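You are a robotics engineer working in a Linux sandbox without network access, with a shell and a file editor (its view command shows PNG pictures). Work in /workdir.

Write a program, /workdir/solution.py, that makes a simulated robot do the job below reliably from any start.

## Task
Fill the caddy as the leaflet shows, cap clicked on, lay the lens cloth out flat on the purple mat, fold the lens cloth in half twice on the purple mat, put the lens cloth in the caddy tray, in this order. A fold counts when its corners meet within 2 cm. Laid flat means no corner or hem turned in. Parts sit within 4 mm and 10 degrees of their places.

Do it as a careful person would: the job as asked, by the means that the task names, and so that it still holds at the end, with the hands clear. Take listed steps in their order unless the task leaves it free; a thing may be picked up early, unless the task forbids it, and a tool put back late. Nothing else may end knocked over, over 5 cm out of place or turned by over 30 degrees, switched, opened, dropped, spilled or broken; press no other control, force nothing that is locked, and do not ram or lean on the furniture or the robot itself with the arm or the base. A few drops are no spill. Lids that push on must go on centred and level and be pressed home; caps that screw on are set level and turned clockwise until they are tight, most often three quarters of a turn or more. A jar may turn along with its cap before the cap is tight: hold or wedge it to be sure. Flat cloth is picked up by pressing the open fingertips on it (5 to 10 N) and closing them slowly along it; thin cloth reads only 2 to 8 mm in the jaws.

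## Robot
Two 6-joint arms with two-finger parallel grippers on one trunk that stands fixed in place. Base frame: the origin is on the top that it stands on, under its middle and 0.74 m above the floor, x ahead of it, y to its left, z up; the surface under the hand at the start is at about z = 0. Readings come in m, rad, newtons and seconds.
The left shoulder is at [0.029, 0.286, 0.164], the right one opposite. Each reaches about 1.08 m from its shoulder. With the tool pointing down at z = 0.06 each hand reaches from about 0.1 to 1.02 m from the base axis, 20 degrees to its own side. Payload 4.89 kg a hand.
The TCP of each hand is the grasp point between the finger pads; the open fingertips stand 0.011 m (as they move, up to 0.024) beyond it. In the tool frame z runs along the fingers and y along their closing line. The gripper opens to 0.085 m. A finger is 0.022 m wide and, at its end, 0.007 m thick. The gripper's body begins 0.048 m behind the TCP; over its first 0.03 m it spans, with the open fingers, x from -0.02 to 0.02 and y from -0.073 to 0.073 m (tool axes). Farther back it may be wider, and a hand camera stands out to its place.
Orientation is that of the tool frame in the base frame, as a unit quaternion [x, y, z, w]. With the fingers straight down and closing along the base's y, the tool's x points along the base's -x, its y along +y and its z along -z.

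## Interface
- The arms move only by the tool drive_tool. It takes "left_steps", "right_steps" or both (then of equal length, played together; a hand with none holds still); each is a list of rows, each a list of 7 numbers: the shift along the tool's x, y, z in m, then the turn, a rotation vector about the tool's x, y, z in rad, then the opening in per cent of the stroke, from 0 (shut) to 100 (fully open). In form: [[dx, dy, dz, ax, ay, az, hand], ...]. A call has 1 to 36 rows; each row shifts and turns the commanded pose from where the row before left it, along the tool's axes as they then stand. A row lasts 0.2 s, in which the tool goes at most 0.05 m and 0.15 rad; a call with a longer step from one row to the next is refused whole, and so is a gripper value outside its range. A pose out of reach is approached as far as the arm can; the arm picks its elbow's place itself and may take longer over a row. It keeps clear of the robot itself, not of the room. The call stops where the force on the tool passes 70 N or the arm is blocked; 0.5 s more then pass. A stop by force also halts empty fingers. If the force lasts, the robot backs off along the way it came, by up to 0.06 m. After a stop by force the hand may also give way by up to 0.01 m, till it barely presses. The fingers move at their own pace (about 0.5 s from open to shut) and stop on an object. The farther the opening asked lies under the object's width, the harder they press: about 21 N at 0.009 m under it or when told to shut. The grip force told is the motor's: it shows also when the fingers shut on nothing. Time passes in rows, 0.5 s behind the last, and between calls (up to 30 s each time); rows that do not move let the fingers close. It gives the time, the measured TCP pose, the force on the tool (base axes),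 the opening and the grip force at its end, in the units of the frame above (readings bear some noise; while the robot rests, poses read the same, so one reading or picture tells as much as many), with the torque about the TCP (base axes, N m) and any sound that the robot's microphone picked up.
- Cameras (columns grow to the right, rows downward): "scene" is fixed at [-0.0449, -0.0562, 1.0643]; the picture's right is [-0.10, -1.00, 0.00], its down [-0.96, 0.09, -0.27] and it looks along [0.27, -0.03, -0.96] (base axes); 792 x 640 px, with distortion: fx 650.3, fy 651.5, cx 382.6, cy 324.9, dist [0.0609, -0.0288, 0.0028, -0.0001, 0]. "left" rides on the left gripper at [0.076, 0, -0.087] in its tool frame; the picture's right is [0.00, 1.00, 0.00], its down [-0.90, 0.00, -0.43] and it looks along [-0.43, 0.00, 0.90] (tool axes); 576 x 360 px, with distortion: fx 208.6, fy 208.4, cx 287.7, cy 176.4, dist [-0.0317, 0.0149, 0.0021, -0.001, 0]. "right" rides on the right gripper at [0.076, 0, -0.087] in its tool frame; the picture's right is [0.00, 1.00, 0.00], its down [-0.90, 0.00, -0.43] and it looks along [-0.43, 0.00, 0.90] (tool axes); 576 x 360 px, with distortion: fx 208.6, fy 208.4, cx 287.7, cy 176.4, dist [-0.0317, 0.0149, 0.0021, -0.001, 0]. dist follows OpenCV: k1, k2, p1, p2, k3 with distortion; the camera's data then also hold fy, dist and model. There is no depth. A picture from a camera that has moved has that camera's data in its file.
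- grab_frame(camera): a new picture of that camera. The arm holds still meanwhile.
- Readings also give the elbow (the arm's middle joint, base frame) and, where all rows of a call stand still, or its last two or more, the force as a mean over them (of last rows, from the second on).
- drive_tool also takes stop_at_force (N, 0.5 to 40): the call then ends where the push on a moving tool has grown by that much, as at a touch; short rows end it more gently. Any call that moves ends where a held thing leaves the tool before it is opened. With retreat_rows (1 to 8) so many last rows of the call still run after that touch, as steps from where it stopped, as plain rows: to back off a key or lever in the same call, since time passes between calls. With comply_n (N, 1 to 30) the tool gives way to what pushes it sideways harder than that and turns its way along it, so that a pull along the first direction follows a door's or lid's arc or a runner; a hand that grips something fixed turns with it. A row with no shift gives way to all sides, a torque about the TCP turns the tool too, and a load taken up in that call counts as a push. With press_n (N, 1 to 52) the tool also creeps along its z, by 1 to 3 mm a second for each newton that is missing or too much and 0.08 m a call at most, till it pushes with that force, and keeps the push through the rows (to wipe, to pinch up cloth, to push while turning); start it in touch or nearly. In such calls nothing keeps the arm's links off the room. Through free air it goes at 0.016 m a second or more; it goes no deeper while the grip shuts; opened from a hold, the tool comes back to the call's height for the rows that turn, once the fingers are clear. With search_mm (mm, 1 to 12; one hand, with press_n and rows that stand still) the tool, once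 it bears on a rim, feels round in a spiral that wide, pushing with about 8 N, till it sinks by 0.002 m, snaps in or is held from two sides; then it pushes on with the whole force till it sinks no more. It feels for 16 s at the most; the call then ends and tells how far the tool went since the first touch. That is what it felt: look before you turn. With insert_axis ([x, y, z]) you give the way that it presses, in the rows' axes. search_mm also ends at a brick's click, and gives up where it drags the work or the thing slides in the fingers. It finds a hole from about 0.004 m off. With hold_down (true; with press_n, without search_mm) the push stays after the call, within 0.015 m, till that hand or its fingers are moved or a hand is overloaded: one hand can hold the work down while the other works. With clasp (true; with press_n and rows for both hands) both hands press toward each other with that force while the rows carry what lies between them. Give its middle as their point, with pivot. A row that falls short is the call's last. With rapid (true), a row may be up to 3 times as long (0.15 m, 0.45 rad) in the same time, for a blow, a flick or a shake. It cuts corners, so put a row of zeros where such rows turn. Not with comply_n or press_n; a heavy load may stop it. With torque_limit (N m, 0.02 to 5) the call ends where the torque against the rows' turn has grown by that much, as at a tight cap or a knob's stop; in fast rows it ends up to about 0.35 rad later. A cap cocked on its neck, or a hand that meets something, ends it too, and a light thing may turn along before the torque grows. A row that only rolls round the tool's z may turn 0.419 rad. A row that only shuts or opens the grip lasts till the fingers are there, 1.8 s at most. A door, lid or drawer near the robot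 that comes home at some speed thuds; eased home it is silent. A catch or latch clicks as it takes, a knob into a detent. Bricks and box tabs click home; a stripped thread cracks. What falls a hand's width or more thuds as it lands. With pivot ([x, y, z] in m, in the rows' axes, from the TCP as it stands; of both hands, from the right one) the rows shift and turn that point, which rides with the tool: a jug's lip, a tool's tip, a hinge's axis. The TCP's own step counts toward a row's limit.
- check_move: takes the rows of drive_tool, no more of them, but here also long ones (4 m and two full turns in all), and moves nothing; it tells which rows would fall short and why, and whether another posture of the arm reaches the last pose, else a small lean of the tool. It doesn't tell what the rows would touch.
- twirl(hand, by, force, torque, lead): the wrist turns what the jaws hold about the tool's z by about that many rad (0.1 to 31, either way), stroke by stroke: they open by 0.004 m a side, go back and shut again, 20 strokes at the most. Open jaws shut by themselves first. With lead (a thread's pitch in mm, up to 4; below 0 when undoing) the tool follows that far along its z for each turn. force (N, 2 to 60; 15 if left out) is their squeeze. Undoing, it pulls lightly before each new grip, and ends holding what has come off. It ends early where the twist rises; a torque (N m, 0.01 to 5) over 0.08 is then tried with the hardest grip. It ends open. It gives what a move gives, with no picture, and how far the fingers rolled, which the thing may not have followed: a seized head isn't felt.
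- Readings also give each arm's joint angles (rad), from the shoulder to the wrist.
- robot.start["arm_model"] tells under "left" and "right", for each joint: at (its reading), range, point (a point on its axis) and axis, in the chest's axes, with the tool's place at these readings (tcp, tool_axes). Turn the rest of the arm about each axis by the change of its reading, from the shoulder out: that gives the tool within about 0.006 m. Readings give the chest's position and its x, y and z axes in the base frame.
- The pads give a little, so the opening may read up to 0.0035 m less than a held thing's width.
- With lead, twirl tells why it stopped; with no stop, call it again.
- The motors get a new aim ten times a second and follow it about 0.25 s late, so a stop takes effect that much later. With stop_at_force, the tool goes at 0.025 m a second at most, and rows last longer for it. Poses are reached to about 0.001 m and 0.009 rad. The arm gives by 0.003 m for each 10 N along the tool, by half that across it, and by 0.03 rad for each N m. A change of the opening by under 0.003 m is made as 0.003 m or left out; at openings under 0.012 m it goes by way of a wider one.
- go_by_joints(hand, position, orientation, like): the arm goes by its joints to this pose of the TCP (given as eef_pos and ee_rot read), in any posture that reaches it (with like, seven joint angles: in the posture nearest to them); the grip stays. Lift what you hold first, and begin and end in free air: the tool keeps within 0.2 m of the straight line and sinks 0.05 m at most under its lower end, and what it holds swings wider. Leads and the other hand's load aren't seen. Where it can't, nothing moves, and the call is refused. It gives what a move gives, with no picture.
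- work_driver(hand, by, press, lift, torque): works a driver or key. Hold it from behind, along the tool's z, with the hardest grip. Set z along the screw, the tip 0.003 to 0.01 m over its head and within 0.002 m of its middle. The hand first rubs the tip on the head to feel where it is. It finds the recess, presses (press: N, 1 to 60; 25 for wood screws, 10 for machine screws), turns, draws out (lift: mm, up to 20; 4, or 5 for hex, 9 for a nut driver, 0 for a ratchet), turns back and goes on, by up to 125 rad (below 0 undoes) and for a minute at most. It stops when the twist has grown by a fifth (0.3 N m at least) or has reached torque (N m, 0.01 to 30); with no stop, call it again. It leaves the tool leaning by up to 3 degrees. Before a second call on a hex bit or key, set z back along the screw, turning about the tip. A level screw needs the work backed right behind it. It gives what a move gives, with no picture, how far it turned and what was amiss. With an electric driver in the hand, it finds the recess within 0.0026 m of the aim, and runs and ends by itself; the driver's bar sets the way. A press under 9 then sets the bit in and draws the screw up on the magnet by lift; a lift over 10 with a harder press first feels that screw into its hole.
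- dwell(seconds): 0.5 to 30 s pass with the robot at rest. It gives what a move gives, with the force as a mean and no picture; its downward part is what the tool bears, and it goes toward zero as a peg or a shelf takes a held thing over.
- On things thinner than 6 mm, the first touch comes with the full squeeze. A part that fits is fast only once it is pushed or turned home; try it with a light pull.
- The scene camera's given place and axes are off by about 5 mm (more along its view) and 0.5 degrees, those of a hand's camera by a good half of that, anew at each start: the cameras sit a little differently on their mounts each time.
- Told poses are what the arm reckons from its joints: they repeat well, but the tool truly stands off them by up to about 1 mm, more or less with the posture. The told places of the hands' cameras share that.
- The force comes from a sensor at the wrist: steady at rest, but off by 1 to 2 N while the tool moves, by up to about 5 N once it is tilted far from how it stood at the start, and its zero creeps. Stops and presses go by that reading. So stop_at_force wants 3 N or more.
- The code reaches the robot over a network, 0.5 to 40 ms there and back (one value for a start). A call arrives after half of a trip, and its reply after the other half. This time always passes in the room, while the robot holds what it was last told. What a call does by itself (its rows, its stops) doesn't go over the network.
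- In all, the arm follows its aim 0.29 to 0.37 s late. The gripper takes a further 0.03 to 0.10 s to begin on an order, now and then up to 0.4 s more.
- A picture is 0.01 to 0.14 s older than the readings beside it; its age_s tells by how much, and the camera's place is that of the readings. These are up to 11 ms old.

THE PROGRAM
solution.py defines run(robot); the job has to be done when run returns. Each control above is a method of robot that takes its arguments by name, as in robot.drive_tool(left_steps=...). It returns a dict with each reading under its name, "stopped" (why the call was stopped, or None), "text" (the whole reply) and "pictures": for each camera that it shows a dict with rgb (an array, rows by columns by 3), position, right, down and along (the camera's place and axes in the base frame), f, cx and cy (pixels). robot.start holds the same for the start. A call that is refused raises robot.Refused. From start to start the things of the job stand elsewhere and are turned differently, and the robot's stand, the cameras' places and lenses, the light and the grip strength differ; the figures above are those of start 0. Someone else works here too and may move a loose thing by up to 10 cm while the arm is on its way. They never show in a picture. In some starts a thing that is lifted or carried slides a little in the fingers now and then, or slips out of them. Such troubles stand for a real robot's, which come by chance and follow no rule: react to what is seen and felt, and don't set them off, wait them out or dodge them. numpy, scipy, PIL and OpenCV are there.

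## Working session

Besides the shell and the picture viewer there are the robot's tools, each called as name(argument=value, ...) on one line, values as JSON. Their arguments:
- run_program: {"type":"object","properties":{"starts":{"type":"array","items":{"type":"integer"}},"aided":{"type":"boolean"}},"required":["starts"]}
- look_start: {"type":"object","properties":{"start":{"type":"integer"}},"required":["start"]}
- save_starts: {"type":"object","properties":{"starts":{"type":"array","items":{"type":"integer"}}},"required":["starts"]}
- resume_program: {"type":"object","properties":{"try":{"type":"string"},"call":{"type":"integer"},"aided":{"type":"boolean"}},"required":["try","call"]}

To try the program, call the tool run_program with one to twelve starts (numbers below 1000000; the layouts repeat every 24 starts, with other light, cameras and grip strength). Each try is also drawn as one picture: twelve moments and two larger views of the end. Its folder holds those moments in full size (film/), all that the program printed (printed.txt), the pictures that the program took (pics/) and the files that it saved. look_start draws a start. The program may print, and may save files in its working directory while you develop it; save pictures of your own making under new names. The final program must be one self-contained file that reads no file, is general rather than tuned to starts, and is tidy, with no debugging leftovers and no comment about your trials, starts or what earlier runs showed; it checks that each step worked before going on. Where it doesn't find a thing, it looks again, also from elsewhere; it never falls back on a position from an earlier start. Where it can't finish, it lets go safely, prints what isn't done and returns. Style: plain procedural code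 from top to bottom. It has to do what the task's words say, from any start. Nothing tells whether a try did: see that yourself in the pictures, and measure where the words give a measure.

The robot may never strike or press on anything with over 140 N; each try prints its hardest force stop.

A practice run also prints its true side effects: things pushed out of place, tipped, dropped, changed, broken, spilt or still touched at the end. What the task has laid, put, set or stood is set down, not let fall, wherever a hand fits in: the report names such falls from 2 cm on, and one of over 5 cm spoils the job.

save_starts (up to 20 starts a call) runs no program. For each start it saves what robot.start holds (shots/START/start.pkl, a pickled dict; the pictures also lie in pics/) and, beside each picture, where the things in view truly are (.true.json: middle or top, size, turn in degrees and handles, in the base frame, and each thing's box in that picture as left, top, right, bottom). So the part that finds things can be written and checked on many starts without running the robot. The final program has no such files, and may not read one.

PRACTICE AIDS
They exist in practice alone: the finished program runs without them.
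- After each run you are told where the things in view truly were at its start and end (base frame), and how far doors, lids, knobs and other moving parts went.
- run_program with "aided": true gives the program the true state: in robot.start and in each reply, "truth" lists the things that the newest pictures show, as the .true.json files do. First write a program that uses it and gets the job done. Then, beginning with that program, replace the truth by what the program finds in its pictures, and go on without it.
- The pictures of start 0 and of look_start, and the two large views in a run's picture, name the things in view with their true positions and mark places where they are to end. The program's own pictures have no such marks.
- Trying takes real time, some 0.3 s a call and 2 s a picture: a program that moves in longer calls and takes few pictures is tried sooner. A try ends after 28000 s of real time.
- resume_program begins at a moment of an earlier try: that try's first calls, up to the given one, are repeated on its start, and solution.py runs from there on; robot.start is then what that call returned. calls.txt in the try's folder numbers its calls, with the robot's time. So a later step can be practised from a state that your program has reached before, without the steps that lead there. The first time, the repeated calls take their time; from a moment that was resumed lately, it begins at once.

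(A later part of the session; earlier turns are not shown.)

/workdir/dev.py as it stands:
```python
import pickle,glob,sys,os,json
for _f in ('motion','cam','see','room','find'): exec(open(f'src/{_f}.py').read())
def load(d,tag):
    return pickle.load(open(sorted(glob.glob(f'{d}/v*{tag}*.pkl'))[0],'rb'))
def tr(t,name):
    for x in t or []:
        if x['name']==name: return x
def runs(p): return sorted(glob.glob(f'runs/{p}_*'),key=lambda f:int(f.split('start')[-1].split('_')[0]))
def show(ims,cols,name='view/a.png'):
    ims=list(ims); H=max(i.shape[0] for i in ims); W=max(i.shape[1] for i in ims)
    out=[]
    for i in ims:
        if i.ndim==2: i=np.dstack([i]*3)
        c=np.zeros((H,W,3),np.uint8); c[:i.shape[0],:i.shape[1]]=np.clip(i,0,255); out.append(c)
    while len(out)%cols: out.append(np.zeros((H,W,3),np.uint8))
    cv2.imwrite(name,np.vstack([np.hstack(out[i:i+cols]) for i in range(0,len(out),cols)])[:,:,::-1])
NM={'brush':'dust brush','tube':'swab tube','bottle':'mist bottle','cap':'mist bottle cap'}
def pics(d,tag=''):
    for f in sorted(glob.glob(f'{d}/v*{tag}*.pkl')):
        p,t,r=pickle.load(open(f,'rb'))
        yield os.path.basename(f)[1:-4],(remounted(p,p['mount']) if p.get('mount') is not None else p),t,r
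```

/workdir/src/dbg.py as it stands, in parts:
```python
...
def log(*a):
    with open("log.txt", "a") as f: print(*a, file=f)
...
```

View /workdir/view/a.png

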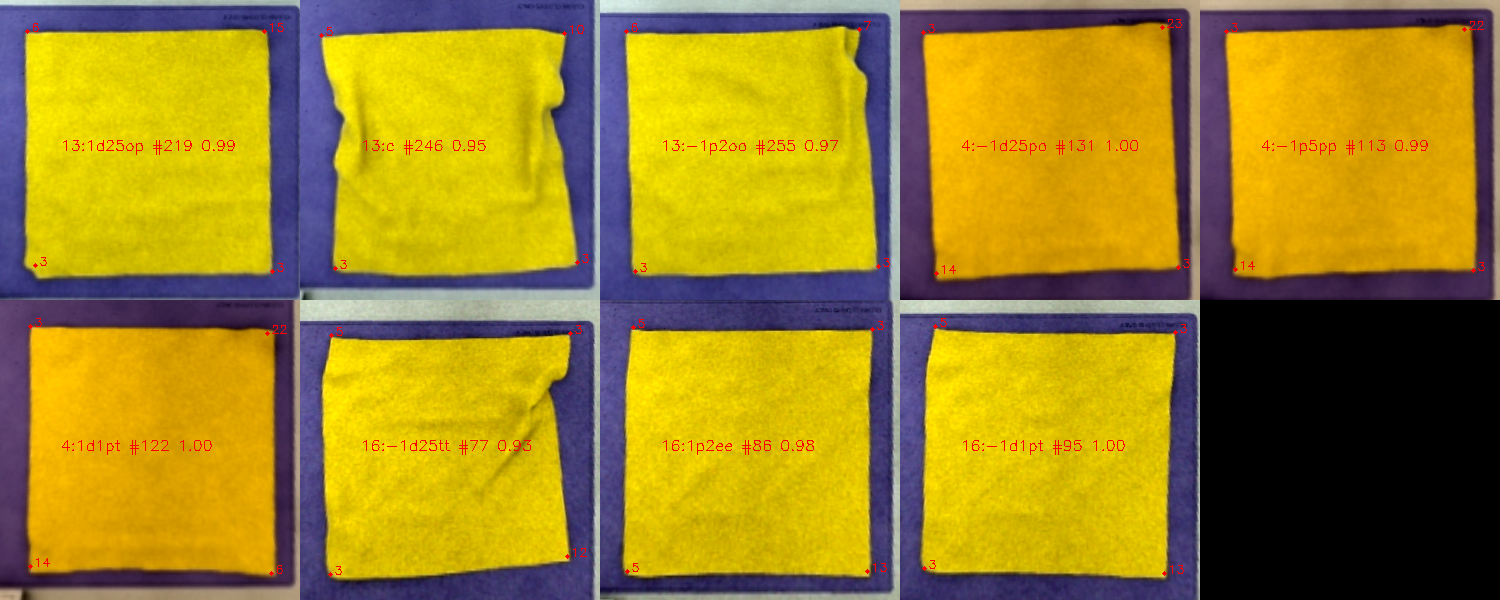

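```bash
cd /workdir && cat > /tmp/t11.py <<'E'
import glob,re
for f in glob.glob('runs/036_*/log.txt'):
    L=open(f).read().split('\n')
    for i,l in enumerate(L):
        if l.startswith('[drawn]') and int(l.split()[-1])>=38:
            print(f[9:-8],l.split('C ')[1]); print('    ',L[i-2][5:105]); print('    ',L[i-1][5:105]); print('     ',l.split('C ')[0][8:], '->', [x for x in L[i+1:] if x.startswith('[view]')][0][-17:])
E
python3 /tmp/t11.py; cat src/room.py src/parts.py
```

```text
start3 487 -199 3, 233 -209 55, 265 43 17, 486 74 4 open 0.87 top 56
     p2 one 0.01 left -1 hand 34.4 cloth 9.5 after -8.1 f0 7.3 fn 2.2 ft 3.4 dz -1.6 off 3.4 area 0.989
     p2 two 0.01 right -1 hand 31.4 cloth 21.6 after 24.4 f0 3.0 fn 1.9 ft 4.9 dz 0.4 off 0.8 area 0.989
      #153 t=290/1028 l 265 49 77 h-1.6 w30.0 | r 268 -202 77 h-1.6 w30.4   ->  open 0.64 top 39
start13 218 -66 10, 481 -76 3, 492 165 4, 231 171 19 open 0.89 top 51
     d25 two 0.004 left -1 hand 49.0 cloth 34.9 after 50.9 f0 3.6 fn 8.7 ft 7.3 dz -0.3 off 14.8 area 0.9
     d25 one 0.004 right -1 hand 22.7 cloth 0.4 after 4.9 f0 2.1 fn 5.4 ft -0.8 dz -2.9 off 3.6 area 0.92
      #71 t=142/683 l 269 149 73 h-1.6 w29.9 | r 264 -102 76 h-1.6 w29.6   ->  open 0.88 top 24
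start13 232 -102 8, 504 -100 3, 496 174 3, 230 161 66 open 0.99 top 66
     p2 point 0.01 left -1 hand 36.0 cloth 34.1 after 36.2 f0 1.9 fn 0.6 ft 2.8 dz 0.6 off 2.7 area 0.950
     p2 point 0.01 right -1 hand 43.0 cloth 28.9 after 38.0 f0 0.8 fn 3.1 ft 1.2 dz -2.9 off 4.1 area 0.9
      #89 t=173/754 l 264 148 82 h-1.6 w29.9 | r 265 -102 79 h-1.6 w29.6   ->  open 0.94 top 27
start13 259 -121 6, 529 -112 46, 525 160 3, 251 147 13 open 0.99 top 54
     p5 two 0.004 left 1 hand 40.1 cloth 27.5 after 31.5 f0 5.5 fn 4.9 ft 1.9 dz -0.1 off 8.3 area 0.974
     p5 two 0.004 right 1 hand 31.3 cloth 21.3 after 22.2 f0 7.8 fn 5.3 ft 5.7 dz -0.4 off 5.0 area 0.974
      #139 t=279/972 l 492 149 77 h-1.6 w29.1 | r 494 -101 76 h-1.6 w30.4   ->  open 0.97 top 16
start13 232 -102 6, 506 -99 3, 498 177 4, 232 161 67 open 0.98 top 67
     p2 edge 0.01 left -1 hand 46.4 cloth 42.4 after 41.7 f0 4.3 fn 0.5 ft 2.3 dz 2.8 off 1.3 area 0.979
     p2 one 0.01 right -1 hand 60.1 cloth 43.7 after 55.4 f0 1.9 fn 2.7 ft 1.0 dz -4.2 off 6.7 area 0.979
      #148 t=296/1001 l 269 147 81 h-1.6 w30.4 | r 264 -100 75 h-1.6 w29.9   ->  open 0.94 top 26
start13 236 -111 6, 509 -102 3, 504 172 4, 232 159 55 open 0.98 top 55
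     p2 one 0.01 left -1 hand 35.0 cloth 22.1 after 27.2 f0 4.9 fn 2.2 ft 3.0 dz -2.2 off 4.2 area 0.940
     p2 one 0.01 right -1 hand 39.0 cloth 22.3 after 25.7 f0 2.6 fn 1.3 ft 1.1 dz -2.5 off 6.1 area 0.940
      #253 t=508/1386 l 264 149 77 h-1.6 w29.9 | r 264 -101 77 h-1.6 w29.9   ->  open 0.97 top 21
start15 227 -205 8, 242 62 54, 506 31 3, 486 -174 3 open 0.92 top 54
     d1 one 0.004 left -1 hand 45.3 cloth 25.1 after 34.3 f0 0.8 fn 1.9 ft 1.4 dz -2.0 off 3.0 area 0.902
     d1 edge 0.004 right -1 hand 45.2 cloth 31.1 after 33.9 f0 2.7 fn 5.6 ft 5.7 dz -0.4 off 6.0 area 0.9
      #158 t=321/1157 l 264 50 77 h-1.6 w30.0 | r 267 -201 77 h-1.6 w29.6   ->  open 0.92 top 16
start4 207 -155 3, 236 109 24, 460 28 3, 457 -185 29 open 0.88 top 50
     p5 two 0.004 left 1 hand 51.3 cloth -0.8 after 1.1 f0 4.5 fn 1.1 ft -0.2 dz -2.2 off 25.6 area 0.866
     p5 one 0.004 right 1 hand 67.6 cloth 39.2 after 67.4 f0 6.3 fn 7.1 ft 5.8 dz -4.2 off 22.1 area 0.86
      #196 t=397/1329 l 440 101 75 h-1.6 w30.0 | r 446 -149 72 h-1.6 w28.8   ->  open 0.89 top 24
start23 536 108 7, 516 -163 53, 243 -151 3, 258 121 6 open 1.00 top 53
     d1 edge 0.004 left 1 hand 27.8 cloth 18.0 after 25.3 f0 3.7 fn 4.8 ft 4.8 dz -0.6 off 6.6 area 1.007
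     d1 one 0.004 right 1 hand 31.4 cloth 13.4 after 13.4 f0 2.6 fn 3.1 ft 2.1 dz -1.5 off 5.1 area 1.007
      #178 t=344/1159 l 494 99 76 h-1.6 w29.6 | r 496 -151 78 h-1.6 w30.3   ->  open 0.99 top 26
start5 213 -173 6, 479 -158 48, 468 111 5, 191 92 5 open 0.98 top 51
     p5 one 0.01 left 1 hand 34.5 cloth 14.5 after 15.1 f0 7.7 fn 3.9 ft 3.3 dz -4.9 off 6.4 area 0.952
     p5 one 0.01 right 1 hand 40.8 cloth 27.8 after 33.2 f0 3.5 fn 3.8 ft 2.4 dz -4.3 off 7.2 area 0.952
      #145 t=286/1121 l 445 100 73 h-1.6 w29.4 | r 445 -150 74 h-1.6 w30.1   ->  open 0.98 top 16
start5 204 -174 9, 473 -165 46, 473 107 6, 196 100 4 open 0.99 top 50
     p5 point 0.01 left 1 hand 26.1 cloth 11.9 after 10.6 f0 5.5 fn 2.3 ft 3.0 dz -1.6 off 4.8 area 0.986
     p5 one 0.01 right 1 hand 32.5 cloth 17.0 after 22.9 f0 3.0 fn 1.9 ft 1.5 dz -4.1 off 3.3 area 0.986
      #222 t=424/1386 l 445 100 78 h-1.6 w30.4 | r 446 -150 74 h-1.6 w29.4   ->  open 0.99 top 14
start22 178 -136 6, 449 -142 3, 449 131 7, 198 114 39 open 0.97 top 59
     d25 point 0.004 left -1 hand 48.4 cloth 33.7 after 49.0 f0 4.3 fn 1.4 ft 3.6 dz -2.6 off 13.9 area 0
     d25 point 0.004 right -1 hand 40.0 cloth 29.1 after 45.3 f0 2.6 fn 0.9 ft -0.3 dz -1.9 off 4.8 area 
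      #153 t=293/1064 l 215 100 78 h-1.6 w30.4 | r 214 -152 78 h-1.6 w30.0   ->  open 0.95 top 18
start22 179 -162 52, 437 -135 3, 443 121 4, 189 88 3 open 0.96 top 53
     d1 two 0.004 left -1 hand 25.1 cloth 2.3 after -2.3 f0 3.5 fn 3.8 ft 7.1 dz -0.1 off 3.2 area 1.010
     d1 one 0.004 right -1 hand 19.6 cloth 8.3 after 14.3 f0 3.4 fn 2.0 ft 1.7 dz -1.4 off 6.0 area 1.010
      #237 t=459/1405 l 218 99 75 h-1.6 w29.6 | r 214 -151 78 h-1.6 w30.0   ->  open 0.93 top 23
start18 227 154 5, 254 -119 8, 488 -126 5, 492 136 5 open 0.94 top 56
     d25 two 0.004 left -1 hand 34.9 cloth 23.2 after 26.8 f0 3.0 fn 7.6 ft 6.0 dz -0.4 off 5.8 area 0.88
     d25 edge 0.004 right -1 hand 47.6 cloth 31.1 after 27.0 f0 2.8 fn 6.2 ft 6.2 dz -1.4 off 7.2 area 0.
      #107 t=233/992 l 266 149 74 h-1.6 w29.7 | r 266 -100 75 h-1.6 w28.4   ->  open 0.86 top 31
start18 270 178 4, 277 -94 10, 534 -91 16, 516 163 33 open 0.93 top 53
     p5 two 0.01 left 1 hand 55.9 cloth 41.3 after 36.4 f0 5.3 fn 6.0 ft 4.5 dz -0.4 off 7.3 area 0.861
     p5 two 0.01 right 1 hand 48.5 cloth 41.3 after 50.0 f0 6.0 fn 6.2 ft 2.2 dz -0.2 off 6.5 area 0.861
      #115 t=247/1020 l 492 150 75 h-1.6 w29.9 | r 492 -100 76 h-1.6 w28.8   ->  open 0.93 top 20
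start18 291 -114 3, 492 -88 11, 503 167 13, 294 152 5 open 0.77 top 66
     d25 two 0.004 left 1 hand 50.4 cloth 25.5 after 44.9 f0 2.8 fn 1.4 ft 20.8 dz -2.2 off 5.6 area 0.84
     d25 one 0.004 right 1 hand 34.9 cloth 16.7 after -3.1 f0 2.1 fn 1.1 ft 19.4 dz -1.7 off 2.6 area 0.8
      #228 t=482/1510 l 492 142 78 h-1.6 w30.4 | r 495 -93 80 h-1.6 w29.7   ->  open 0.60 top 32
# ---------------------------------------------------------------- the mat and the caddy

MAT_TOP = 0.002


def mat_edge(mat):
    """The mat's border; mat is x, y, turn, length and width."""
    points, normals = box_edge(np.zeros(2), np.ones(2), 0.06, 0.04)
    return placed(mat[:3], points * mat[3:5]), placed(mat[:3] * [0, 0, 1], normals)


def rough_box(pic, mask, z):
    """Middle, turn and sides of the rectangle round the largest patch of a colour, or None."""
    grid = plan_grid((0.35, -0.2), (0.4, 0.7), 0.004)
    patch = largest(ndimage.binary_opening(from_above(pic, mask, grid, z) > 0.5, iterations=2))
    if patch.sum() * 0.004 ** 2 < 0.01:
        return None
    middle, size, turn = cv2.minAreaRect(outline_of(patch, grid).astype(np.float32))
    quarters = int(np.round(turn / 90))
    return np.array([*middle, np.radians(turn - 90 * quarters), *(size[::-1] if quarters % 2 else size)])


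def calibrate(views, mat):
    """Fit the mat and the mounts of both hand cameras to the mat's border in all the views."""
    def parts(x):
        return x[:5], dict(zip(HANDS, x[5:].reshape(2, 6)))

    def misses(x):
        mat, mounts = parts(x)
        points, normals = mat_edge(mat)
        out = [edge_misses(remounted(pic, mounts[hand]), pixels[ok], points[ok], normals[ok], z[ok]) / 0.4
               for (hand, pic), (pixels, ok, z) in zip(views, found)]
        return np.concatenate(out + [x[5:] / np.tile([0.004] * 3 + [0.006] * 3, 2)])

    x = np.concatenate([mat, S["mount"]["left"], S["mount"]["right"]])
    for reach in (0.02, 0.009, 0.006):
        mat, mounts = parts(x)
        points, normals = mat_edge(mat)
        found = []
        for hand, raw in views:
            pic = remounted(raw, mounts[hand])
            r, g, b = channels(pic, 0.6)
            z = np.where(((pic["position"][:2] - points) * normals).sum(1) > 0, 0.0, MAT_TOP)
            found.append((*edge_pixels(pic, 0.35 * r + 0.65 * b - 1.1 * g, points, normals, z, reach), z))
        fit = least_squares(misses, x, loss="cauchy", x_scale=0.001)
        x = fit.x
    S["mat"], S["mount"] = parts(x)
    return float(np.median(np.abs(fit.fun)) * 0.4)


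CADDY_SIZE = np.array([0.252, 0.196])
CADDY_TOP = 0.02
TRAY = np.array([-0.028, 0.0])
TRAY_SIDE = 0.182
SEATS = {"brush": np.array([0.094, -0.002]), "tube": np.array([0.094, -0.075]), "bottle": np.array([0.094, 0.075])}


def fit_place(pic, place, edges, reaches):
    """Move a flat model till its edges lie on the picture's; gives the place and the share of edges that fit.

    Each edge is an image that falls outward across it, points, normals, and its heights
    where it faces the camera and where it faces away."""
    for reach in reaches:
        found = []
        for image, points, normals, facing_z, away_z in edges:
            outward = placed(place * [0, 0, 1], normals)
            z = np.where(((pic["position"][:2] - placed(place, points)) * outward).sum(1) > 0, facing_z, away_z)
            pixels, ok = edge_pixels(pic, image, placed(place, points), outward, z, reach)
            found.append((pixels[ok], points[ok], outward[ok], z[ok]))
        pixels, points, outward, z = (np.concatenate(part) for part in zip(*found))
        if len(z) < 12:
            return place, 0.0
        start = place

        def misses(x):
            return np.append(edge_misses(pic, pixels, placed(x, points), outward, z), (x - start) * [20, 20, 2])

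        place = least_squares(misses, start, loss="cauchy", f_scale=0.5, x_scale=0.001).x
    return place, float(np.mean(np.abs(misses(place)[:-3]) < 1.2))


def fit_caddy(pic, place):
    """The caddy's place from its border, its tray and the rims of its empty holes."""
    r, g, b = channels(pic, 0.6)
    border = [(g - r, *box_edge(np.zeros(2), CADDY_SIZE, 0.015, 0.008), 0.0, CADDY_TOP)]
    place = fit_place(pic, place, border, (0.016, 0.008, 0.005))[0]
    rims = {"tube": ring_edge(SEATS["tube"], 0.0232), "bottle": ring_edge(SEATS["bottle"], 0.0314),
            "brush": box_edge(SEATS["brush"], np.array([0.016, 0.104]), 0.004, 0.004),
            "tray": box_edge(TRAY, np.full(2, TRAY_SIDE), 0.008, 0.006)}
    inner = [(-np.log(g), *rim, CADDY_TOP, CADDY_TOP) for name, rim in rims.items() if name not in S["done"]]
    return fit_place(pic, place, border + inner, (0.0035, 0.0025))


def find_caddy(pic):
    """Note the caddy's place if the picture shows all of it."""
    box = rough_box(pic, teal(pic), CADDY_TOP / 2)
    if box is None or np.any(np.abs(box[3:] - CADDY_SIZE) > 0.025):
        return False
    S["caddy"] = fit_caddy(pic, box[:3])[0]
    return True


def raw_picture(hand):
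    pic = S["robot"].grab_frame(camera=hand)["pictures"][hand]
    if hand not in S["gain"]:
        S["gain"][hand] = grey_gain(pic)
    return {**pic, "gain": S["gain"][hand]}


def look(hand):
    return remounted(raw_picture(hand), S["mount"][hand])


def on_mat(dx, dy):
    return placed(S["mat"][:3], [dx, dy])


def find_mat():
    """Find the mat and the caddy, and calibrate both hand cameras on the mat."""
    park("left")
    for x, y in ((0.36, -0.12), (0.4, -0.4), (0.36, 0.15), (0.46, -0.2)):
        travel("right", pose([x, y, 0.4], 0.0), 0.3)
        first = raw_picture("right")
        mat = rough_box(first, purple(first), MAT_TOP)
        if mat is not None and min(mat[3:]) > 0.3:
            break
    else:
        raise Trouble("the purple mat was not found")
    S["mat"] = mat
    views = [("right", first)]
    for dx, dy, z, heading in ((0.0, -0.02, 0.28, -1.57), (0.12, -0.12, 0.12, 0.0), (0.12, 0.14, 0.12, 1.57), (0.0, 0.0, 0.28, 1.57)):
        travel("right", pose([*on_mat(dx, dy), z], heading), 0.12)
        views.append(("right", raw_picture("right")))
    if calibrate(views, mat) > 0.5:
        raise Trouble("the mat's border does not fit the pictures")
    S["views"] = views
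    if not any(find_caddy(remounted(raw, S["mount"]["right"])) for _, raw in views):
        search_caddy()


def search_caddy():
    for dx, dy in ((0.0, -0.25), (0.05, -0.15), (0.05, -0.35)):
        travel("right", pose([*on_mat(dx, dy), 0.36], 0.0), 0.2)
        if find_caddy(look("right")):
            return
    raise Trouble("the caddy was not found")
# ---------------------------------------------------------------- filling the caddy

CARRY = 0.19            # a carried part passes over all the others at this height
FLOORS = {"brush": 0.0155, "tube": 0.004, "bottle": 0.004, "cap": 0.0815}


def jaw_opening(name):
    return 2 * PARTS[name]["radius"] + 0.013


def hand_clearance(q, opening, name=None):
    """The least gap in plan between the hand at this pose and the parts other than the named one."""
    half = opening / 2
    # each block of the hand: height of its underside over the TCP, reach back and ahead, half width
    blocks = [(-0.024, -0.012, 0.012, half + 0.012), (0.008, -0.02, 0.02, half + 0.034),
              (0.04, -0.04, 0.04, half + 0.036), (0.068, -0.1, 0.04, 0.04)]
    gap = 0.015
    for other, place in S["parts"].items():
        if other == name:
            continue
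        spine = placed(place, [[s, 0.0] for s in (np.linspace(-0.045, 0.045, 7) if other == "brush" else [0.0])])
        s, t = (spine - q[:2]) @ way(q[3]), np.abs((spine - q[:2]) @ across(way(q[3])))
        for under, back, ahead, side in blocks:
            if q[2] + under < PARTS[other]["height"] + 0.003:
                out = np.c_[np.maximum(back - s, s - ahead), t - side]
                apart = np.linalg.norm(np.maximum(out, 0), axis=1) + np.minimum(out.max(1), 0)
                gap = min(gap, apart.min() - PARTS[other]["radius"])
    return gap


def cloth_under_fingers(q, name):
    """The share of the fingers' landing places that the cloth covers."""
    if q[2] > 0.06 or not len(S["cloth"]):
        return 0.0
    s, t = (S["cloth"] - q[:2]) @ way(q[3]), (S["cloth"] - q[:2]) @ across(way(q[3]))
    return np.sum((np.abs(s) < 0.013) & (np.abs(t) < jaw_opening(name) / 2 + 0.01)) * 0.003 ** 2 / (0.026 * 0.034)


def grasp_pose(name, place, heading, along=0.0):
    return pose([*placed(place, [along, 0.0]), PARTS[name]["grasp"]], heading)


def viewing_pose(name, grasp):
    back = {"brush": 0.0, "cap": -0.02}.get(name, 0.03)
    return pose([*(grasp[:2] - back * way(grasp[3])), 0.14], grasp[3])


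def choose_grasp(hand, name):
    """The heading and the point along the part with the most room, among those that the arm can take."""
    place = S["parts"][name]
    if name == "brush":
        options = [(place[2] + turn, along) for turn in (0.0, np.pi) for along in (-0.01, 0.005, -0.025)]
    else:
        options = [(heading, 0.0) for heading in np.radians(np.arange(0, 360, 15))]

    def merit(option):
        q = grasp_pose(name, place, *option)
        return (hand_clearance(q, jaw_opening(name), name) - 0.03 * cloth_under_fingers(q, name)
                - 0.001 * abs(roll_of(hand, q)) - 0.1 * abs(option[1] + 0.01))

    for option in sorted(options, key=merit, reverse=True):
        q = grasp_pose(name, place, *option)
        if abs(roll_of(hand, q)) < ROLL_RANGE - 0.1 and not shortfall(
                {hand: route_to(hand, viewing_pose(name, q), 0.14) + [at_height(q, 0.14), q, at_height(q, CARRY)]}):
            return option
    return None


def holds(hand, name):
    return abs(width(hand) - 2 * PARTS[name]["radius"]) < 0.004


def hover_over(hand, name):
    """Come over the part and follow it if it has been moved; gives the grasp pose, or None."""
    park(OTHER[hand])
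    option = None
    for _ in range(5):
        old, option = S["parts"][name], option or choose_grasp(hand, name)
        if option is None:
            return None
        travel(hand, viewing_pose(name, grasp_pose(name, old, *option)), 0.14, grip=STROKE)
        pic = look(hand)
        place = sight_near(pic, name, old[:2], 0.13, S["feet"].get(name, 0.0))
        debug_part(name, old, place)
        if place is None:
            del S["parts"][name]
            return None
        S["parts"][name], S["cloth"] = place, cloth_cells(pic)
        q = grasp_pose(name, place, option[0] + place[2] - old[2], option[1])
        if dist(place[:2], old[:2]) > 0.008 or abs(wrap(place[2] - old[2])) > 0.15:
            option = None
        elif cloth_under_fingers(q, name) < 0.1 or (better := choose_grasp(hand, name)) in (option, None):
            return q
        else:
            option = better
    return q if option else None


def take(hand, name):
    """Pick the part up; gives how it sits in the hand (ahead, slid down, turn), or None."""
    q = hover_over(hand, name)
    if q is None:
        return None
    foot = S["feet"].pop(name, 0.0)
    q[2] += foot
    log("clearance %.3f cloth %.2f" % (hand_clearance(q, jaw_opening(name), name), cloth_under_fingers(q, name)))
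    go(hand, at_height(q, 0.14), at_height(q, q[2] + 0.015), grip=jaw_opening(name))
    go(hand, q, step=0.01)
    still([hand], [0.0, 0.0])
    say("shut")
    if holds(hand, name):
        place = None if name == "brush" else sight_near(look(hand), name, S["parts"][name][:2], 0.02, foot)
        place = S["parts"][name] if place is None else place
        debug_part(name, S["parts"][name], place)
        q = here(hand)
        go(hand, at_height(q, q[2] + 0.025), at_height(q, CARRY))
        if holds(hand, name):
            return np.array([(place[:2] - q[:2]) @ way(q[3]), 0.0, np.pi * np.round((place[2] - q[3]) / np.pi)])
    let_go(hand, name)
    return None


def let_go(hand, name):
    still([hand], [jaw_opening(name)] * 2)
    go(hand, shifted(hand, [0, 0, 0.02]), at_height(here(hand), max(0.15, here(hand)[2] + 0.04)))


def pose_for(name, held, place, foot):
    """The hand's pose that puts the part that it holds at this place."""
    heading = place[2] - held[2] * (name == "brush")
    return pose([*(place[:2] - held[0] * way(heading)), foot + PARTS[name]["grasp"] + held[1]], heading)


def slide_in_hand(pic, hand, name, held):
    """How far an upright part has slid down in the fingers since it was taken."""
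    q = here(hand)
    axis = q[:2] + held[0] * way(q[3])
    best, slide = 0.004, 0.0
    for drop in np.arange(0.0, 0.02, 0.002) if name != "brush" else []:
        place = sight_near(pic, name, axis, 0.015, q[2] - PARTS[name]["grasp"] - drop)
        if place is not None and dist(place[:2], axis) < best:
            best, slide = dist(place[:2], axis), drop
    return slide


def set_aside(hand, name, held):
    """Stand the held part on the mat, where both hands reach it."""
    spots = [on_mat(dx, dy) for dy in (0.1, 0.0) for dx in (0.03, 0.12, -0.06)]
    spot = next(s for s in spots if all(dist(s, p[:2]) > 0.08 for n, p in S["parts"].items() if n != name))
    place = np.array([*spot, -np.pi / 2 * SIDE[hand] + held[2] * (name == "brush")])
    q = pose_for(name, held, place, MAT_TOP)
    travel(hand, at_height(q, q[2] + 0.02), CARRY)
    go(hand, at_height(q, q[2] - 0.003), step=0.004, stop_at_force=3.0)
    let_go(hand, name)
    S["parts"][name] = place * [1, 1, name == "brush"]


def seat_of(name):
    turn = S["caddy"][2] - np.pi / 2 * (name == "brush")
    return np.array([*placed(S["caddy"], SEATS["bottle" if name == "cap" else name]), turn])


def view_caddy(turn=0.0):
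    """A picture of the row of seats from in front of it, with the caddy's place brought up to date."""
    for _ in range(3):
        travel("right", pose([*placed(S["caddy"], [0.13, 0.036 * np.sin(turn)]), 0.15], S["caddy"][2] + turn), CARRY)
        pic = look("right")
        place, share = fit_caddy(pic, S["caddy"])
        log("caddy", np.round(place, 4), "%.2f" % share)
        if share > 0.6:
            S["caddy"] = place
            return pic
        search_caddy()
    raise Trouble("the caddy's seats were not found")


def put_in(name, held):
    """Bring the held part over its seat and lower it in; tells whether it went down all the way."""
    pic = view_caddy(-np.pi / 2 - held[2] if name == "brush" else 0.0)
    held[1] = slide_in_hand(pic, "right", name, held)
    log("slide", held)
    rim = FLOORS["bottle"] + PARTS["bottle"]["height"] if name == "cap" else CADDY_TOP
    q = pose_for(name, held, seat_of(name), FLOORS[name])
    sunk = q[2] + {"brush": 0.003, "cap": 0.016}.get(name, 0.007)
    for _ in range(2):
        travel("right", pose_for(name, held, seat_of(name), rim + 0.014), 0.15)
        if not holds("right", name):
            return False
        say("down", go("right", at_height(q, q[2] - 0.004), step=0.004, stop_at_force=4.0))
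        if name == "cap" and here("right")[2] < sunk:
            still(["right"], [0.0] * 4, press_n=14)
        elif here("right")[2] > sunk:
            touched = here("right")[2]
            say("search", still(["right"], [0.0] * 3, press_n=8, search_mm=4))
            if here("right")[2] < touched - 0.012:
                return True
        if here("right")[2] < sunk:
            return True
    return False


def sits_well(name):
    pic = view_caddy()
    seat = seat_of(name)
    place = sight_near(pic, name, seat[:2], 0.03, FLOORS[name])
    log("sits", name, None if place is None else np.round(1000 * (place - seat)[:2], 1))
    if place is None:
        return False
    S["parts"][name], S["feet"][name] = place, FLOORS[name]
    if name == "brush":
        return dist(place[:2], seat[:2]) < 0.003 and abs(wrap(place[2] - seat[2])) < 0.05
    return dist(place[:2], seat[:2]) < 0.007


def press_cap():
    """Press the cap home with the shut fingertips; tells whether it was heard to snap."""
    top = pose([*seat_of("cap")[:2], FLOORS["cap"] + PARTS["cap"]["height"] + 0.024], S["caddy"][2])
    travel("right", at_height(top, top[2] + 0.02), 0.16, grip=0.0)
    still(["right"], [0.0])
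    go("right", at_height(top, top[2] + 0.003), step=0.01)
    for push in (25, 38, 50):
        say("press", still(["right"], [0.0] * 7, press_n=push))
        if S["snapped"]:
            break
    go("right", at_height(top, 0.17))
    return S["snapped"]


def fill_caddy():
    survey(list(PARTS))
    say("surveyed")
    for name in PARTS:
        for attempt in range(6):
            if name not in S["parts"] and survey([name]):
                raise Trouble(f"the {name} was not found")
            hand = "right" if in_reach("right", S["parts"][name]) else "left"
            held = take(hand, name)
            S["snapped"] = False
            if held is None:
                continue
            if hand == "right" and put_in(name, held):
                let_go(hand, name)
                S["done"].append(name)
                if name == "cap":
                    press_cap()
                if sits_well(name):
                    break
                S["done"].remove(name)
            elif holds(hand, name):
                set_aside(hand, name, held)
        else:
            raise Trouble(f"the {name} could not be put in its place")
```

```bash
cd /workdir && for d in runs/033_*; do if grep -q "^\[strip\]" $d/log.txt; then echo "== $d"; awk '/^\[held\]/{f=1} f' $d/log.txt | grep -v "^plan\|check" | sed -e 's/ t=[0-9/]*//' | cut -c1-170 | tail -26; fi; done; cat /tmp/t6.py
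```

```text
== runs/033_start0
[strip] #282 l 412 338 300 h-1.6 w85.1 | r 340 -20 100 h3.1 w85.1  C 380 -161 14, 375 94 5, 380 116 3, 378 -159 3 open 0.51 top 16
[drawn] #291 l 256 49 75 h-0.0 w40.5 | r 256 -102 75 h-0.0 w39.5  C 350 -164 10, 357 93 5, 371 114 3, 377 -155 3 open 0.51 top 17
strips [20.   9.5] widths [151.4, 141.7]
[strip] #294 l 411 339 300 h-1.6 w85.1 | r 333 -26 100 h3.1 w85.1  C 350 -164 10, 357 93 5, 371 114 3, 377 -155 3 open 0.51 top 17
[drawn] #302 l 335 54 76 h-0.0 w40.1 | r 339 -97 75 h0.0 w40.5  C 360 -163 12, 356 94 5, 371 114 3, 377 -155 3 open 0.51 top 18
strips [12.  9.] widths [143.9, 138.0]
[strip] #305 l 410 339 301 h-1.6 w85.1 | r 327 -22 100 h3.2 w85.1  C 360 -163 12, 356 94 5, 371 114 3, 377 -155 3 open 0.51 top 18
STAGE strip True
VARIANT (0.45, 0.0)
[pinch] #311 l 372 -19 46 h-3.1 w2.5 | r 252 -23 48 h0.0 w2.5  C 364 -147 12, 359 83 4, 373 105 3, 379 -142 3 open 0.46 top 41
[held] #313 l 372 -19 46 h-3.1 w2.5 | r 252 -23 48 h0.0 w2.5  C 364 -147 12, 359 83 4, 373 105 3, 379 -142 3 open 0.46 top 41
[hang] #314 l 370 69 170 h-3.1 w2.5 | r 250 70 171 h-0.0 w2.5  C 356 55 19, 349 89 38, 376 100 24, 373 58 20 open 0.11 top 160
[laid] #315 l 368 -101 33 h-3.1 w2.5 | r 249 -100 31 h-0.0 w2.5  C 360 8 3, 355 9 11, 378 25 5, 376 22 3 open 0.24 top 32
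[view] #320 l 411 340 300 h-1.6 w84.7 | r 320 -40 360 h-0.0 w85.1  C 360 9 3, 356 10 11, 379 25 4, 376 23 3 open 0.26 top 30
   area 0.246 lacks [136, 194, 142, 142, 199, 136]
STAGE fold2 27
grip z 0.0076
[swept] #337 l 302 -97 28 h-3.2 w12.3  C 360 9 3, 355 10 11, 379 25 4, 376 23 3 open 0.25 top 29
[ 0.  -0.7  1.9]
[shut] #338 l 302 -95 29 h-3.2 w8.0  C 360 9 3, 356 10 11, 379 25 4, 376 23 3 open 0.24 top 29
[ 0.5 -1.   1.4]
[gripped] #339 l 302 -95 49 h-3.2 w7.2  C 360 9 3, 355 10 11, 379 25 4, 375 23 3 open 0.24 top 43
[in tray] #341 l 270 -390 36 h-3.1 w7.2  C 313 -264 5, 306 -281 12, 324 -254 15, 325 -258 13 open 0.25 top 33
[tray] #347 l 411 339 300 h-1.6 w40.5 | r 341 -335 240 h-0.0 w85.1  C 313 -264 5, 306 -281 12, 324 -254 14, 325 -258 13 open 0.26 top 32
STAGE tray 32
[end] #347 l 411 339 300 h-1.6 w40.5 | r 341 -335 240 h-0.0 w85.1  C 313 -264 5, 306 -281 12, 324 -254 14, 325 -258 13 open 0.26 top 32
== runs/033_start15
[drawn] #195 l 308 6 75 h-0.0 w40.0 | r 321 -144 75 h0.0 w40.4  C 429 -205 3, 418 -205 5, 413 69 12, 410 56 9 open 0.51 top 16
strips [10.   9.5] widths [143.2, 136.8]
[strip] #198 l 461 290 299 h-1.6 w85.2 | r 384 -68 100 h3.1 w85.2  C 429 -205 3, 418 -205 5, 413 69 12, 410 56 9 open 0.51 top 16
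[drawn] #207 l 325 4 74 h0.0 w39.6 | r 322 -147 75 h-0.0 w40.4  C 429 -205 3, 416 -205 5, 413 69 11, 409 56 8 open 0.51 top 16
strips [11. 10.] widths [144.6, 140.0]
[strip] #210 l 461 289 300 h-1.6 w85.2 | r 373 -68 100 h3.2 w85.2  C 429 -205 3, 416 -205 5, 413 69 11, 409 56 8 open 0.51 top 16
STAGE strip True
VARIANT (0.3, 0.002)
[pinch] #217 l 424 -65 46 h-3.1 w1.6 | r 302 -73 48 h0.1 w2.0  C 433 -191 3, 410 -194 4, 407 59 12, 406 46 9 open 0.46 top 37
[held] #219 l 424 -65 46 h-3.1 w1.6 | r 302 -73 48 h0.1 w2.0  C 433 -191 3, 410 -194 4, 407 59 12, 406 46 9 open 0.46 top 37
[hang] #220 l 421 18 171 h-3.1 w1.6 | r 299 20 170 h-0.0 w2.0  C 414 7 12, 394 12 15, 399 44 17, 404 46 27 open 0.11 top 159
  #221 STOP stopped in row 17 (left hand): the held thing left the tool; the commanded pose is now the measured one []
[laid] #221 l 421 -150 30 h-3.2 w0.0 | r 299 -150 32 h-0.0 w2.0  C 418 -17 7, 401 -16 3, 397 -16 12, 405 -29 16 open 0.25 top 41
[view] #226 l 460 289 301 h-1.6 w85.2 | r 370 -91 360 h-0.0 w85.2  C 419 -16 7, 402 -16 3, 398 -15 11, 406 -28 15 open 0.25 top 35
   area 0.240 lacks [141, 195, 149, 143, 203, 132]
STAGE fold2 21
grip z 0.0074
[swept] #237 r 349 -145 28 h0.0 w11.6  C 419 -16 7, 402 -16 3, 398 -14 10, 406 -27 15 open 0.24 top 35
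[0.  0.5 0.6]
[shut] #238 r 349 -143 32 h0.0 w3.6  C 419 -16 7, 402 -16 3, 399 -14 10, 407 -26 15 open 0.24 top 34
[ 1.4 -1.3  7.2]
[gripped] #239 r 348 -142 49 h0.0 w2.8  C 419 -18 7, 402 -18 3, 399 -16 11, 407 -29 15 open 0.23 top 39
[in tray] #241 r 323 -440 38 h-0.0 w2.8  C 395 -322 9, 377 -324 5, 379 -323 15, 384 -334 17 open 0.24 top 37
[tray] #247 l 459 288 302 h-1.6 w85.2 | r 390 -383 240 h0.0 w85.2  C 395 -323 9, 377 -324 5, 380 -323 14, 385 -333 17 open 0.26 top 34
STAGE tray 18
[end] #247 l 459 288 302 h-1.6 w85.2 | r 390 -383 240 h0.0 w85.2  C 395 -323 9, 377 -324 5, 380 -323 14, 385 -333 17 open 0.26 top 34
== runs/033_start22
[held] #224 l 325 91 45 h-1.5 w2.4 | r 337 -151 45 h-1.5 w2.4  C 460 -162 3, 218 -171 10, 201 102 3, 444 112 12 open 0.89 top 33
[hang] #225 l 426 102 170 h-1.6 w2.4 | r 427 -141 170 h-1.6 w2.4  C 438 -158 22, 415 -152 26, 433 116 21, 441 115 24 open 0.13 top 159
[laid] #226 l 257 101 31 h-1.6 w2.4 | r 257 -142 31 h-1.6 w2.4  C 381 -160 10, 378 -158 3, 381 118 7, 379 113 15 open 0.48 top 20
strips [-9.9 -2. ] widths [142.0, 138.0]
[strip] #232 l 411 339 302 h-1.6 w85.2 | r 342 -20 100 h3.1 w85.2  C 382 -160 10, 378 -158 3, 381 118 7, 379 113 15 open 0.50 top 16
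[drawn] #240 l 268 54 74 h0.0 w39.6 | r 257 -97 75 h-0.0 w40.0  C 355 -161 10, 369 -157 3, 382 115 6, 366 111 15 open 0.50 top 18
strips [14.5 12.5] widths [146.9, 148.0]
[strip] #243 l 410 338 301 h-1.6 w84.8 | r 332 -23 100 h3.1 w85.2  C 355 -161 10, 369 -157 3, 382 115 6, 366 111 15 open 0.50 top 18
STAGE strip True
VARIANT (0.45, 0.0)
[pinch] #249 l 376 -20 47 h-3.2 w2.8 | r 252 -14 47 h-0.1 w1.6  C 369 -146 12, 378 -143 3, 382 104 10, 363 100 15 open 0.46 top 35
[held] #251 l 376 -20 47 h-3.2 w2.8 | r 252 -14 47 h-0.1 w1.6  C 369 -146 11, 378 -143 3, 382 104 10, 363 100 15 open 0.46 top 35
[hang] #252 l 375 70 170 h-3.1 w2.4 | r 248 70 170 h0.0 w1.6  C 380 54 21, 384 76 22, 379 109 29, 341 96 24 open 0.12 top 156
[laid] #253 l 374 -100 32 h-3.1 w2.4 | r 248 -99 31 h-0.0 w1.6  C 388 18 7, 386 18 17, 383 24 20, 346 22 24 open 0.25 top 41
[view] #258 l 410 341 298 h-1.6 w85.2 | r 322 -39 359 h0.0 w84.8  C 389 18 7, 387 20 14, 384 27 16, 346 24 23 open 0.26 top 32
   area 0.252 lacks [137, 196, 164, 138, 201, 122]
STAGE fold2 43
[pinch] #276 r 378 -5 47 h-0.0 w4.4  C 389 18 6, 386 6 14, 384 9 16, 351 28 23 open 0.24 top 40
[view] #285 l 410 341 300 h-1.6 w85.2 | r 321 -40 360 h0.0 w85.2  C 361 38 3, 312 -170 9, 316 -175 12, 281 -190 35 open 0.25 top 46
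   area 0.225 lacks [179, 146, 124, 117, 238, 85]
[pinch] #291 l 344 -4 46 h-0.2 w2.4 | r 310 -168 48 h-0.4 w4.0  C 354 20 26, 314 -169 31, 317 -172 32, 276 -192 39 open 0.24 top 52
[taut] #293 l 171 77 331 h-0.0 w2.4 | r 171 -118 329 h-0.2 w3.6 stopped in row 8 (right hand): the force on the tool changed by as muc C 180 95 317, 173 -119 313, 178 -12
[laid] #295 l 456 69 30 h-0.0 w2.8 | r 458 -119 30 h-0.2 w3.6  C 456 92 7, 460 -119 14, 465 -121 15, 247 -31 14 open 0.46 top 33
[end] #301 l 455 94 140 h-0.0 w40.8 | r 457 -143 140 h-0.2 w40.4  C 450 112 7, 445 -130 28, 458 -153 22, 247 -31 14 open 0.52 top 33
== runs/033_start3
[strip] #122 l 460 290 299 h-1.6 w84.8 | r 391 -71 100 h3.1 w85.1  C 431 70 5, 433 -204 4, 430 -209 3, 429 68 3 open 0.50 top 14
[drawn] #130 l 307 5 75 h-0.0 w40.3 | r 306 -145 74 h0.0 w40.3  C 407 70 5, 414 -201 6, 421 -207 3, 427 65 4 open 0.50 top 17
strips [10.5 16.5] widths [137.8, 149.6]
[strip] #133 l 459 288 300 h-1.6 w85.1 | r 384 -69 101 h3.2 w85.1  C 407 70 5, 414 -201 6, 421 -207 3, 427 65 4 open 0.50 top 17
[drawn] #141 l 390 4 75 h0.0 w40.3 | r 387 -147 74 h0.0 w40.3  C 411 71 5, 413 -202 7, 421 -207 3, 427 65 4 open 0.50 top 17
strips [12. 12.] widths [136.6, 146.0]
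[strip] #144 l 461 289 300 h-1.6 w85.1 | r 378 -71 100 h3.1 w85.1  C 411 71 5, 413 -202 7, 421 -207 3, 427 65 4 open 0.50 top 17
STAGE strip True
VARIANT (0.3, -0.002)
[pinch] #150 l 417 -72 47 h-3.2 w3.3 | r 298 -70 48 h-0.0 w2.6  C 419 51 5, 419 -186 6, 425 -194 3, 433 50 4 open 0.45 top 41
[held] #152 l 417 -72 47 h-3.2 w3.3 | r 298 -70 48 h-0.0 w2.6  C 419 51 5, 419 -186 6, 425 -194 3, 433 50 4 open 0.45 top 41
[hang] #153 l 419 18 170 h-3.1 w3.3 | r 301 19 170 h-0.0 w2.3  C 426 39 31, 425 11 34, 430 20 18, 436 41 23 open 0.11 top 162
[laid] #154 l 420 -152 33 h-3.1 w3.6 | r 302 -151 35 h-0.0 w4.0  C 416 -29 9, 425 -39 3, 427 -29 5, 428 -28 7 open 0.24 top 30
[view] #159 l 459 290 300 h-1.6 w85.1 | r 371 -90 360 h-0.0 w85.1  C 419 -28 10, 425 -39 3, 428 -30 5, 429 -29 7 open 0.25 top 31
   area 0.240 lacks [141, 196, 146, 137, 199, 135]
STAGE fold2 13
grip z 0.0071
[swept] #170 r 358 -153 28 h-0.0 w11.9  C 419 -27 9, 425 -39 3, 427 -29 6, 429 -28 7 open 0.24 top 31
[-2.  -1.4 -0.6]
[shut] #171 r 357 -152 29 h-0.0 w2.3  C 419 -26 9, 425 -39 3, 428 -29 6, 429 -28 7 open 0.24 top 33
[-1.6 -1.  -0.5]
[gripped] #172 r 357 -152 49 h-0.0 w2.3  C 420 -26 10, 425 -39 3, 428 -29 6, 429 -27 7 open 0.23 top 40
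[in tray] #174 r 323 -442 34 h0.0 w2.3  C 389 -319 11, 389 -322 5, 392 -311 7, 394 -311 11 open 0.25 top 29
[tray] #180 l 462 291 303 h-1.6 w85.1 | r 391 -384 240 h-0.0 w85.1  C 389 -317 11, 389 -322 5, 392 -311 7, 394 -311 10 open 0.26 top 30
STAGE tray 12
[end] #180 l 462 291 303 h-1.6 w85.1 | r 391 -384 240 h-0.0 w85.1  C 389 -317 11, 389 -322 5, 392 -311 7, 394 -311 10 open 0.26 top 30
== runs/033_start7
strips [ 0.  -1.8] widths [136.0, 137.9]
[strip] #198 l 461 391 298 h-1.6 w85.0 | r 390 31 99 h3.1 w84.6  C 429 -108 4, 429 -107 3, 431 169 3, 423 148 5 open 0.50 top 14
[drawn] #206 l 318 106 75 h0.0 w40.6 | r 319 -44 74 h0.0 w39.8  C 402 -113 3, 429 -107 5, 430 169 3, 407 144 4 open 0.50 top 54
strips [25. 18.] widths [157.0, 154.6]
[strip] #209 l 459 392 299 h-1.6 w84.6 | r 382 31 100 h3.1 w84.6  C 399 -116 3, 429 -107 5, 423 167 3, 402 141 4 open 0.51 top 30
[drawn] #217 l 394 104 75 h0.0 w40.6 | r 396 -47 74 h-0.0 w41.0  C 409 -124 3, 429 -107 5, 423 167 3, 406 134 5 open 0.51 top 25
strips [12.5  9.5] widths [141.0, 144.1]
[strip] #220 l 460 390 300 h-1.6 w85.0 | r 378 28 100 h3.2 w85.0  C 409 -124 3, 429 -107 5, 423 167 3, 406 134 5 open 0.51 top 25
STAGE strip True
VARIANT (0.3, 0.002)
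[pinch] #227 l 428 30 46 h-3.1 w2.7 | r 306 27 46 h0.0 w2.7  C 398 -105 3, 433 -92 6, 431 154 3, 408 123 4 open 0.47 top 38
[held] #229 l 428 30 46 h-3.1 w2.7 | r 306 27 46 h0.0 w2.7  C 398 -105 3, 433 -92 6, 431 154 3, 408 123 4 open 0.47 top 38
[hang] #230 l 421 120 170 h-3.1 w2.7 | r 299 120 170 h0.0 w2.7  C 379 121 8, 425 115 21, 430 141 21, 408 130 63 open 0.11 top 157
[laid] #231 l 420 -48 30 h-3.1 w2.7 | r 300 -48 31 h-0.0 w2.7  C 378 78 16, 420 77 3, 429 77 3, 405 38 7 open 0.26 top 39
[view] #236 l 459 391 300 h-1.6 w84.6 | r 371 11 359 h0.0 w85.0  C 378 81 16, 420 77 3, 428 81 3, 404 42 8 open 0.27 top 35
   area 0.256 lacks [132, 191, 144, 140, 193, 128]
STAGE fold2 50
[pinch] #254 r 420 46 46 h0.0 w3.5  C 378 80 16, 421 77 3, 428 54 9, 406 46 29 open 0.26 top 49
[view] #263 l 459 391 300 h-1.6 w84.6 | r 371 11 360 h0.0 w84.6  C 403 82 9, 390 87 7, 360 -117 6, 332 -128 10 open 0.27 top 50
   area 0.252 lacks [238, 150, 63, 60, 182, 172]
  #269 STOP stopped in row 2 (left hand): the held thing left the tool; the commanded pose is now the measured one []
[pinch] #269 l 402 49 47 h0.2 w0.0 | r 345 -112 48 h-0.7 w4.3  C 403 83 6, 393 76 6, 356 -120 38, 334 -111 12 open 0.25 top 48
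[pinch] #273 l 402 49 46 h0.2 w1.6 | r 345 -112 48 h-0.7 w4.3  C 403 82 10, 395 56 8, 356 -120 37, 334 -111 11 open 0.25 top 47
[taut] #275 l 219 121 329 h0.6 w1.6 | r 220 -61 331 h-0.3 w4.7 stopped in row 5 (left hand): the force on the tool changed by as much C 231 126 60, 216 114 289, 233 -67 3
[laid] #277 l 508 114 35 h0.6 w1.6 | r 506 -60 32 h-0.3 w3.1  C 236 130 3, 500 112 2, 519 -64 21, 312 -97 3 open 0.73 top 27
[end] #283 l 505 140 140 h0.6 w39.8 | r 505 -85 140 h-0.3 w40.2  C 237 130 3, 500 112 3, 521 -78 20, 312 -97 3 open 0.77 top 26
exec(open('dev.py').read())
ims=[]
for d in runs(sys.argv[1]):
    P=list(pics(d,''))
    sel=[x for x in P if 'sideY' in x[0] or 'sideX' in x[0] or 'tray' in x[0] or 'grip' in x[0]]
    if not sel: continue
    k=[i for i,x in enumerate(P) if 'sideY' in x[0]][0]
    row=[P[k-4],P[k-3]]+sel[:4]
    for n,p,t,r in row:
        im=cv2.resize(p['rgb'][10:260,100:476],(330,220),interpolation=cv2.INTER_AREA); cv2.putText(im,d.split('start')[-1]+':'+n,(3,14),0,0.45,(255,0,0),1); ims.append(im)
    ims+=[np.zeros((220,330,3),np.uint8)]*(6-len(row))
show(ims,6)
```

```bash
cd /workdir && cat > /tmp/t12.py <<'E'
exec(open('dev.py').read())
ims=[]
for d in runs(sys.argv[1]):
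    P=list(pics(d,''))
    k=[i for i,x in enumerate(P) if 'sideY' in x[0]]
    if not k: continue
    k=k[0]
    for n,p,t,r in [P[k-3],P[k-2],P[k],P[k+1]]:
        im=cv2.resize(p['rgb'][60:290,128:448],(480,345),interpolation=cv2.INTER_CUBIC); cv2.putText(im,d.split('start')[-1]+':'+n,(3,14),0,0.45,(255,0,0),1); ims.append(im)
show(ims,4)
E
python3 /tmp/t12.py 033 && echo ok
```

```text
ok
```

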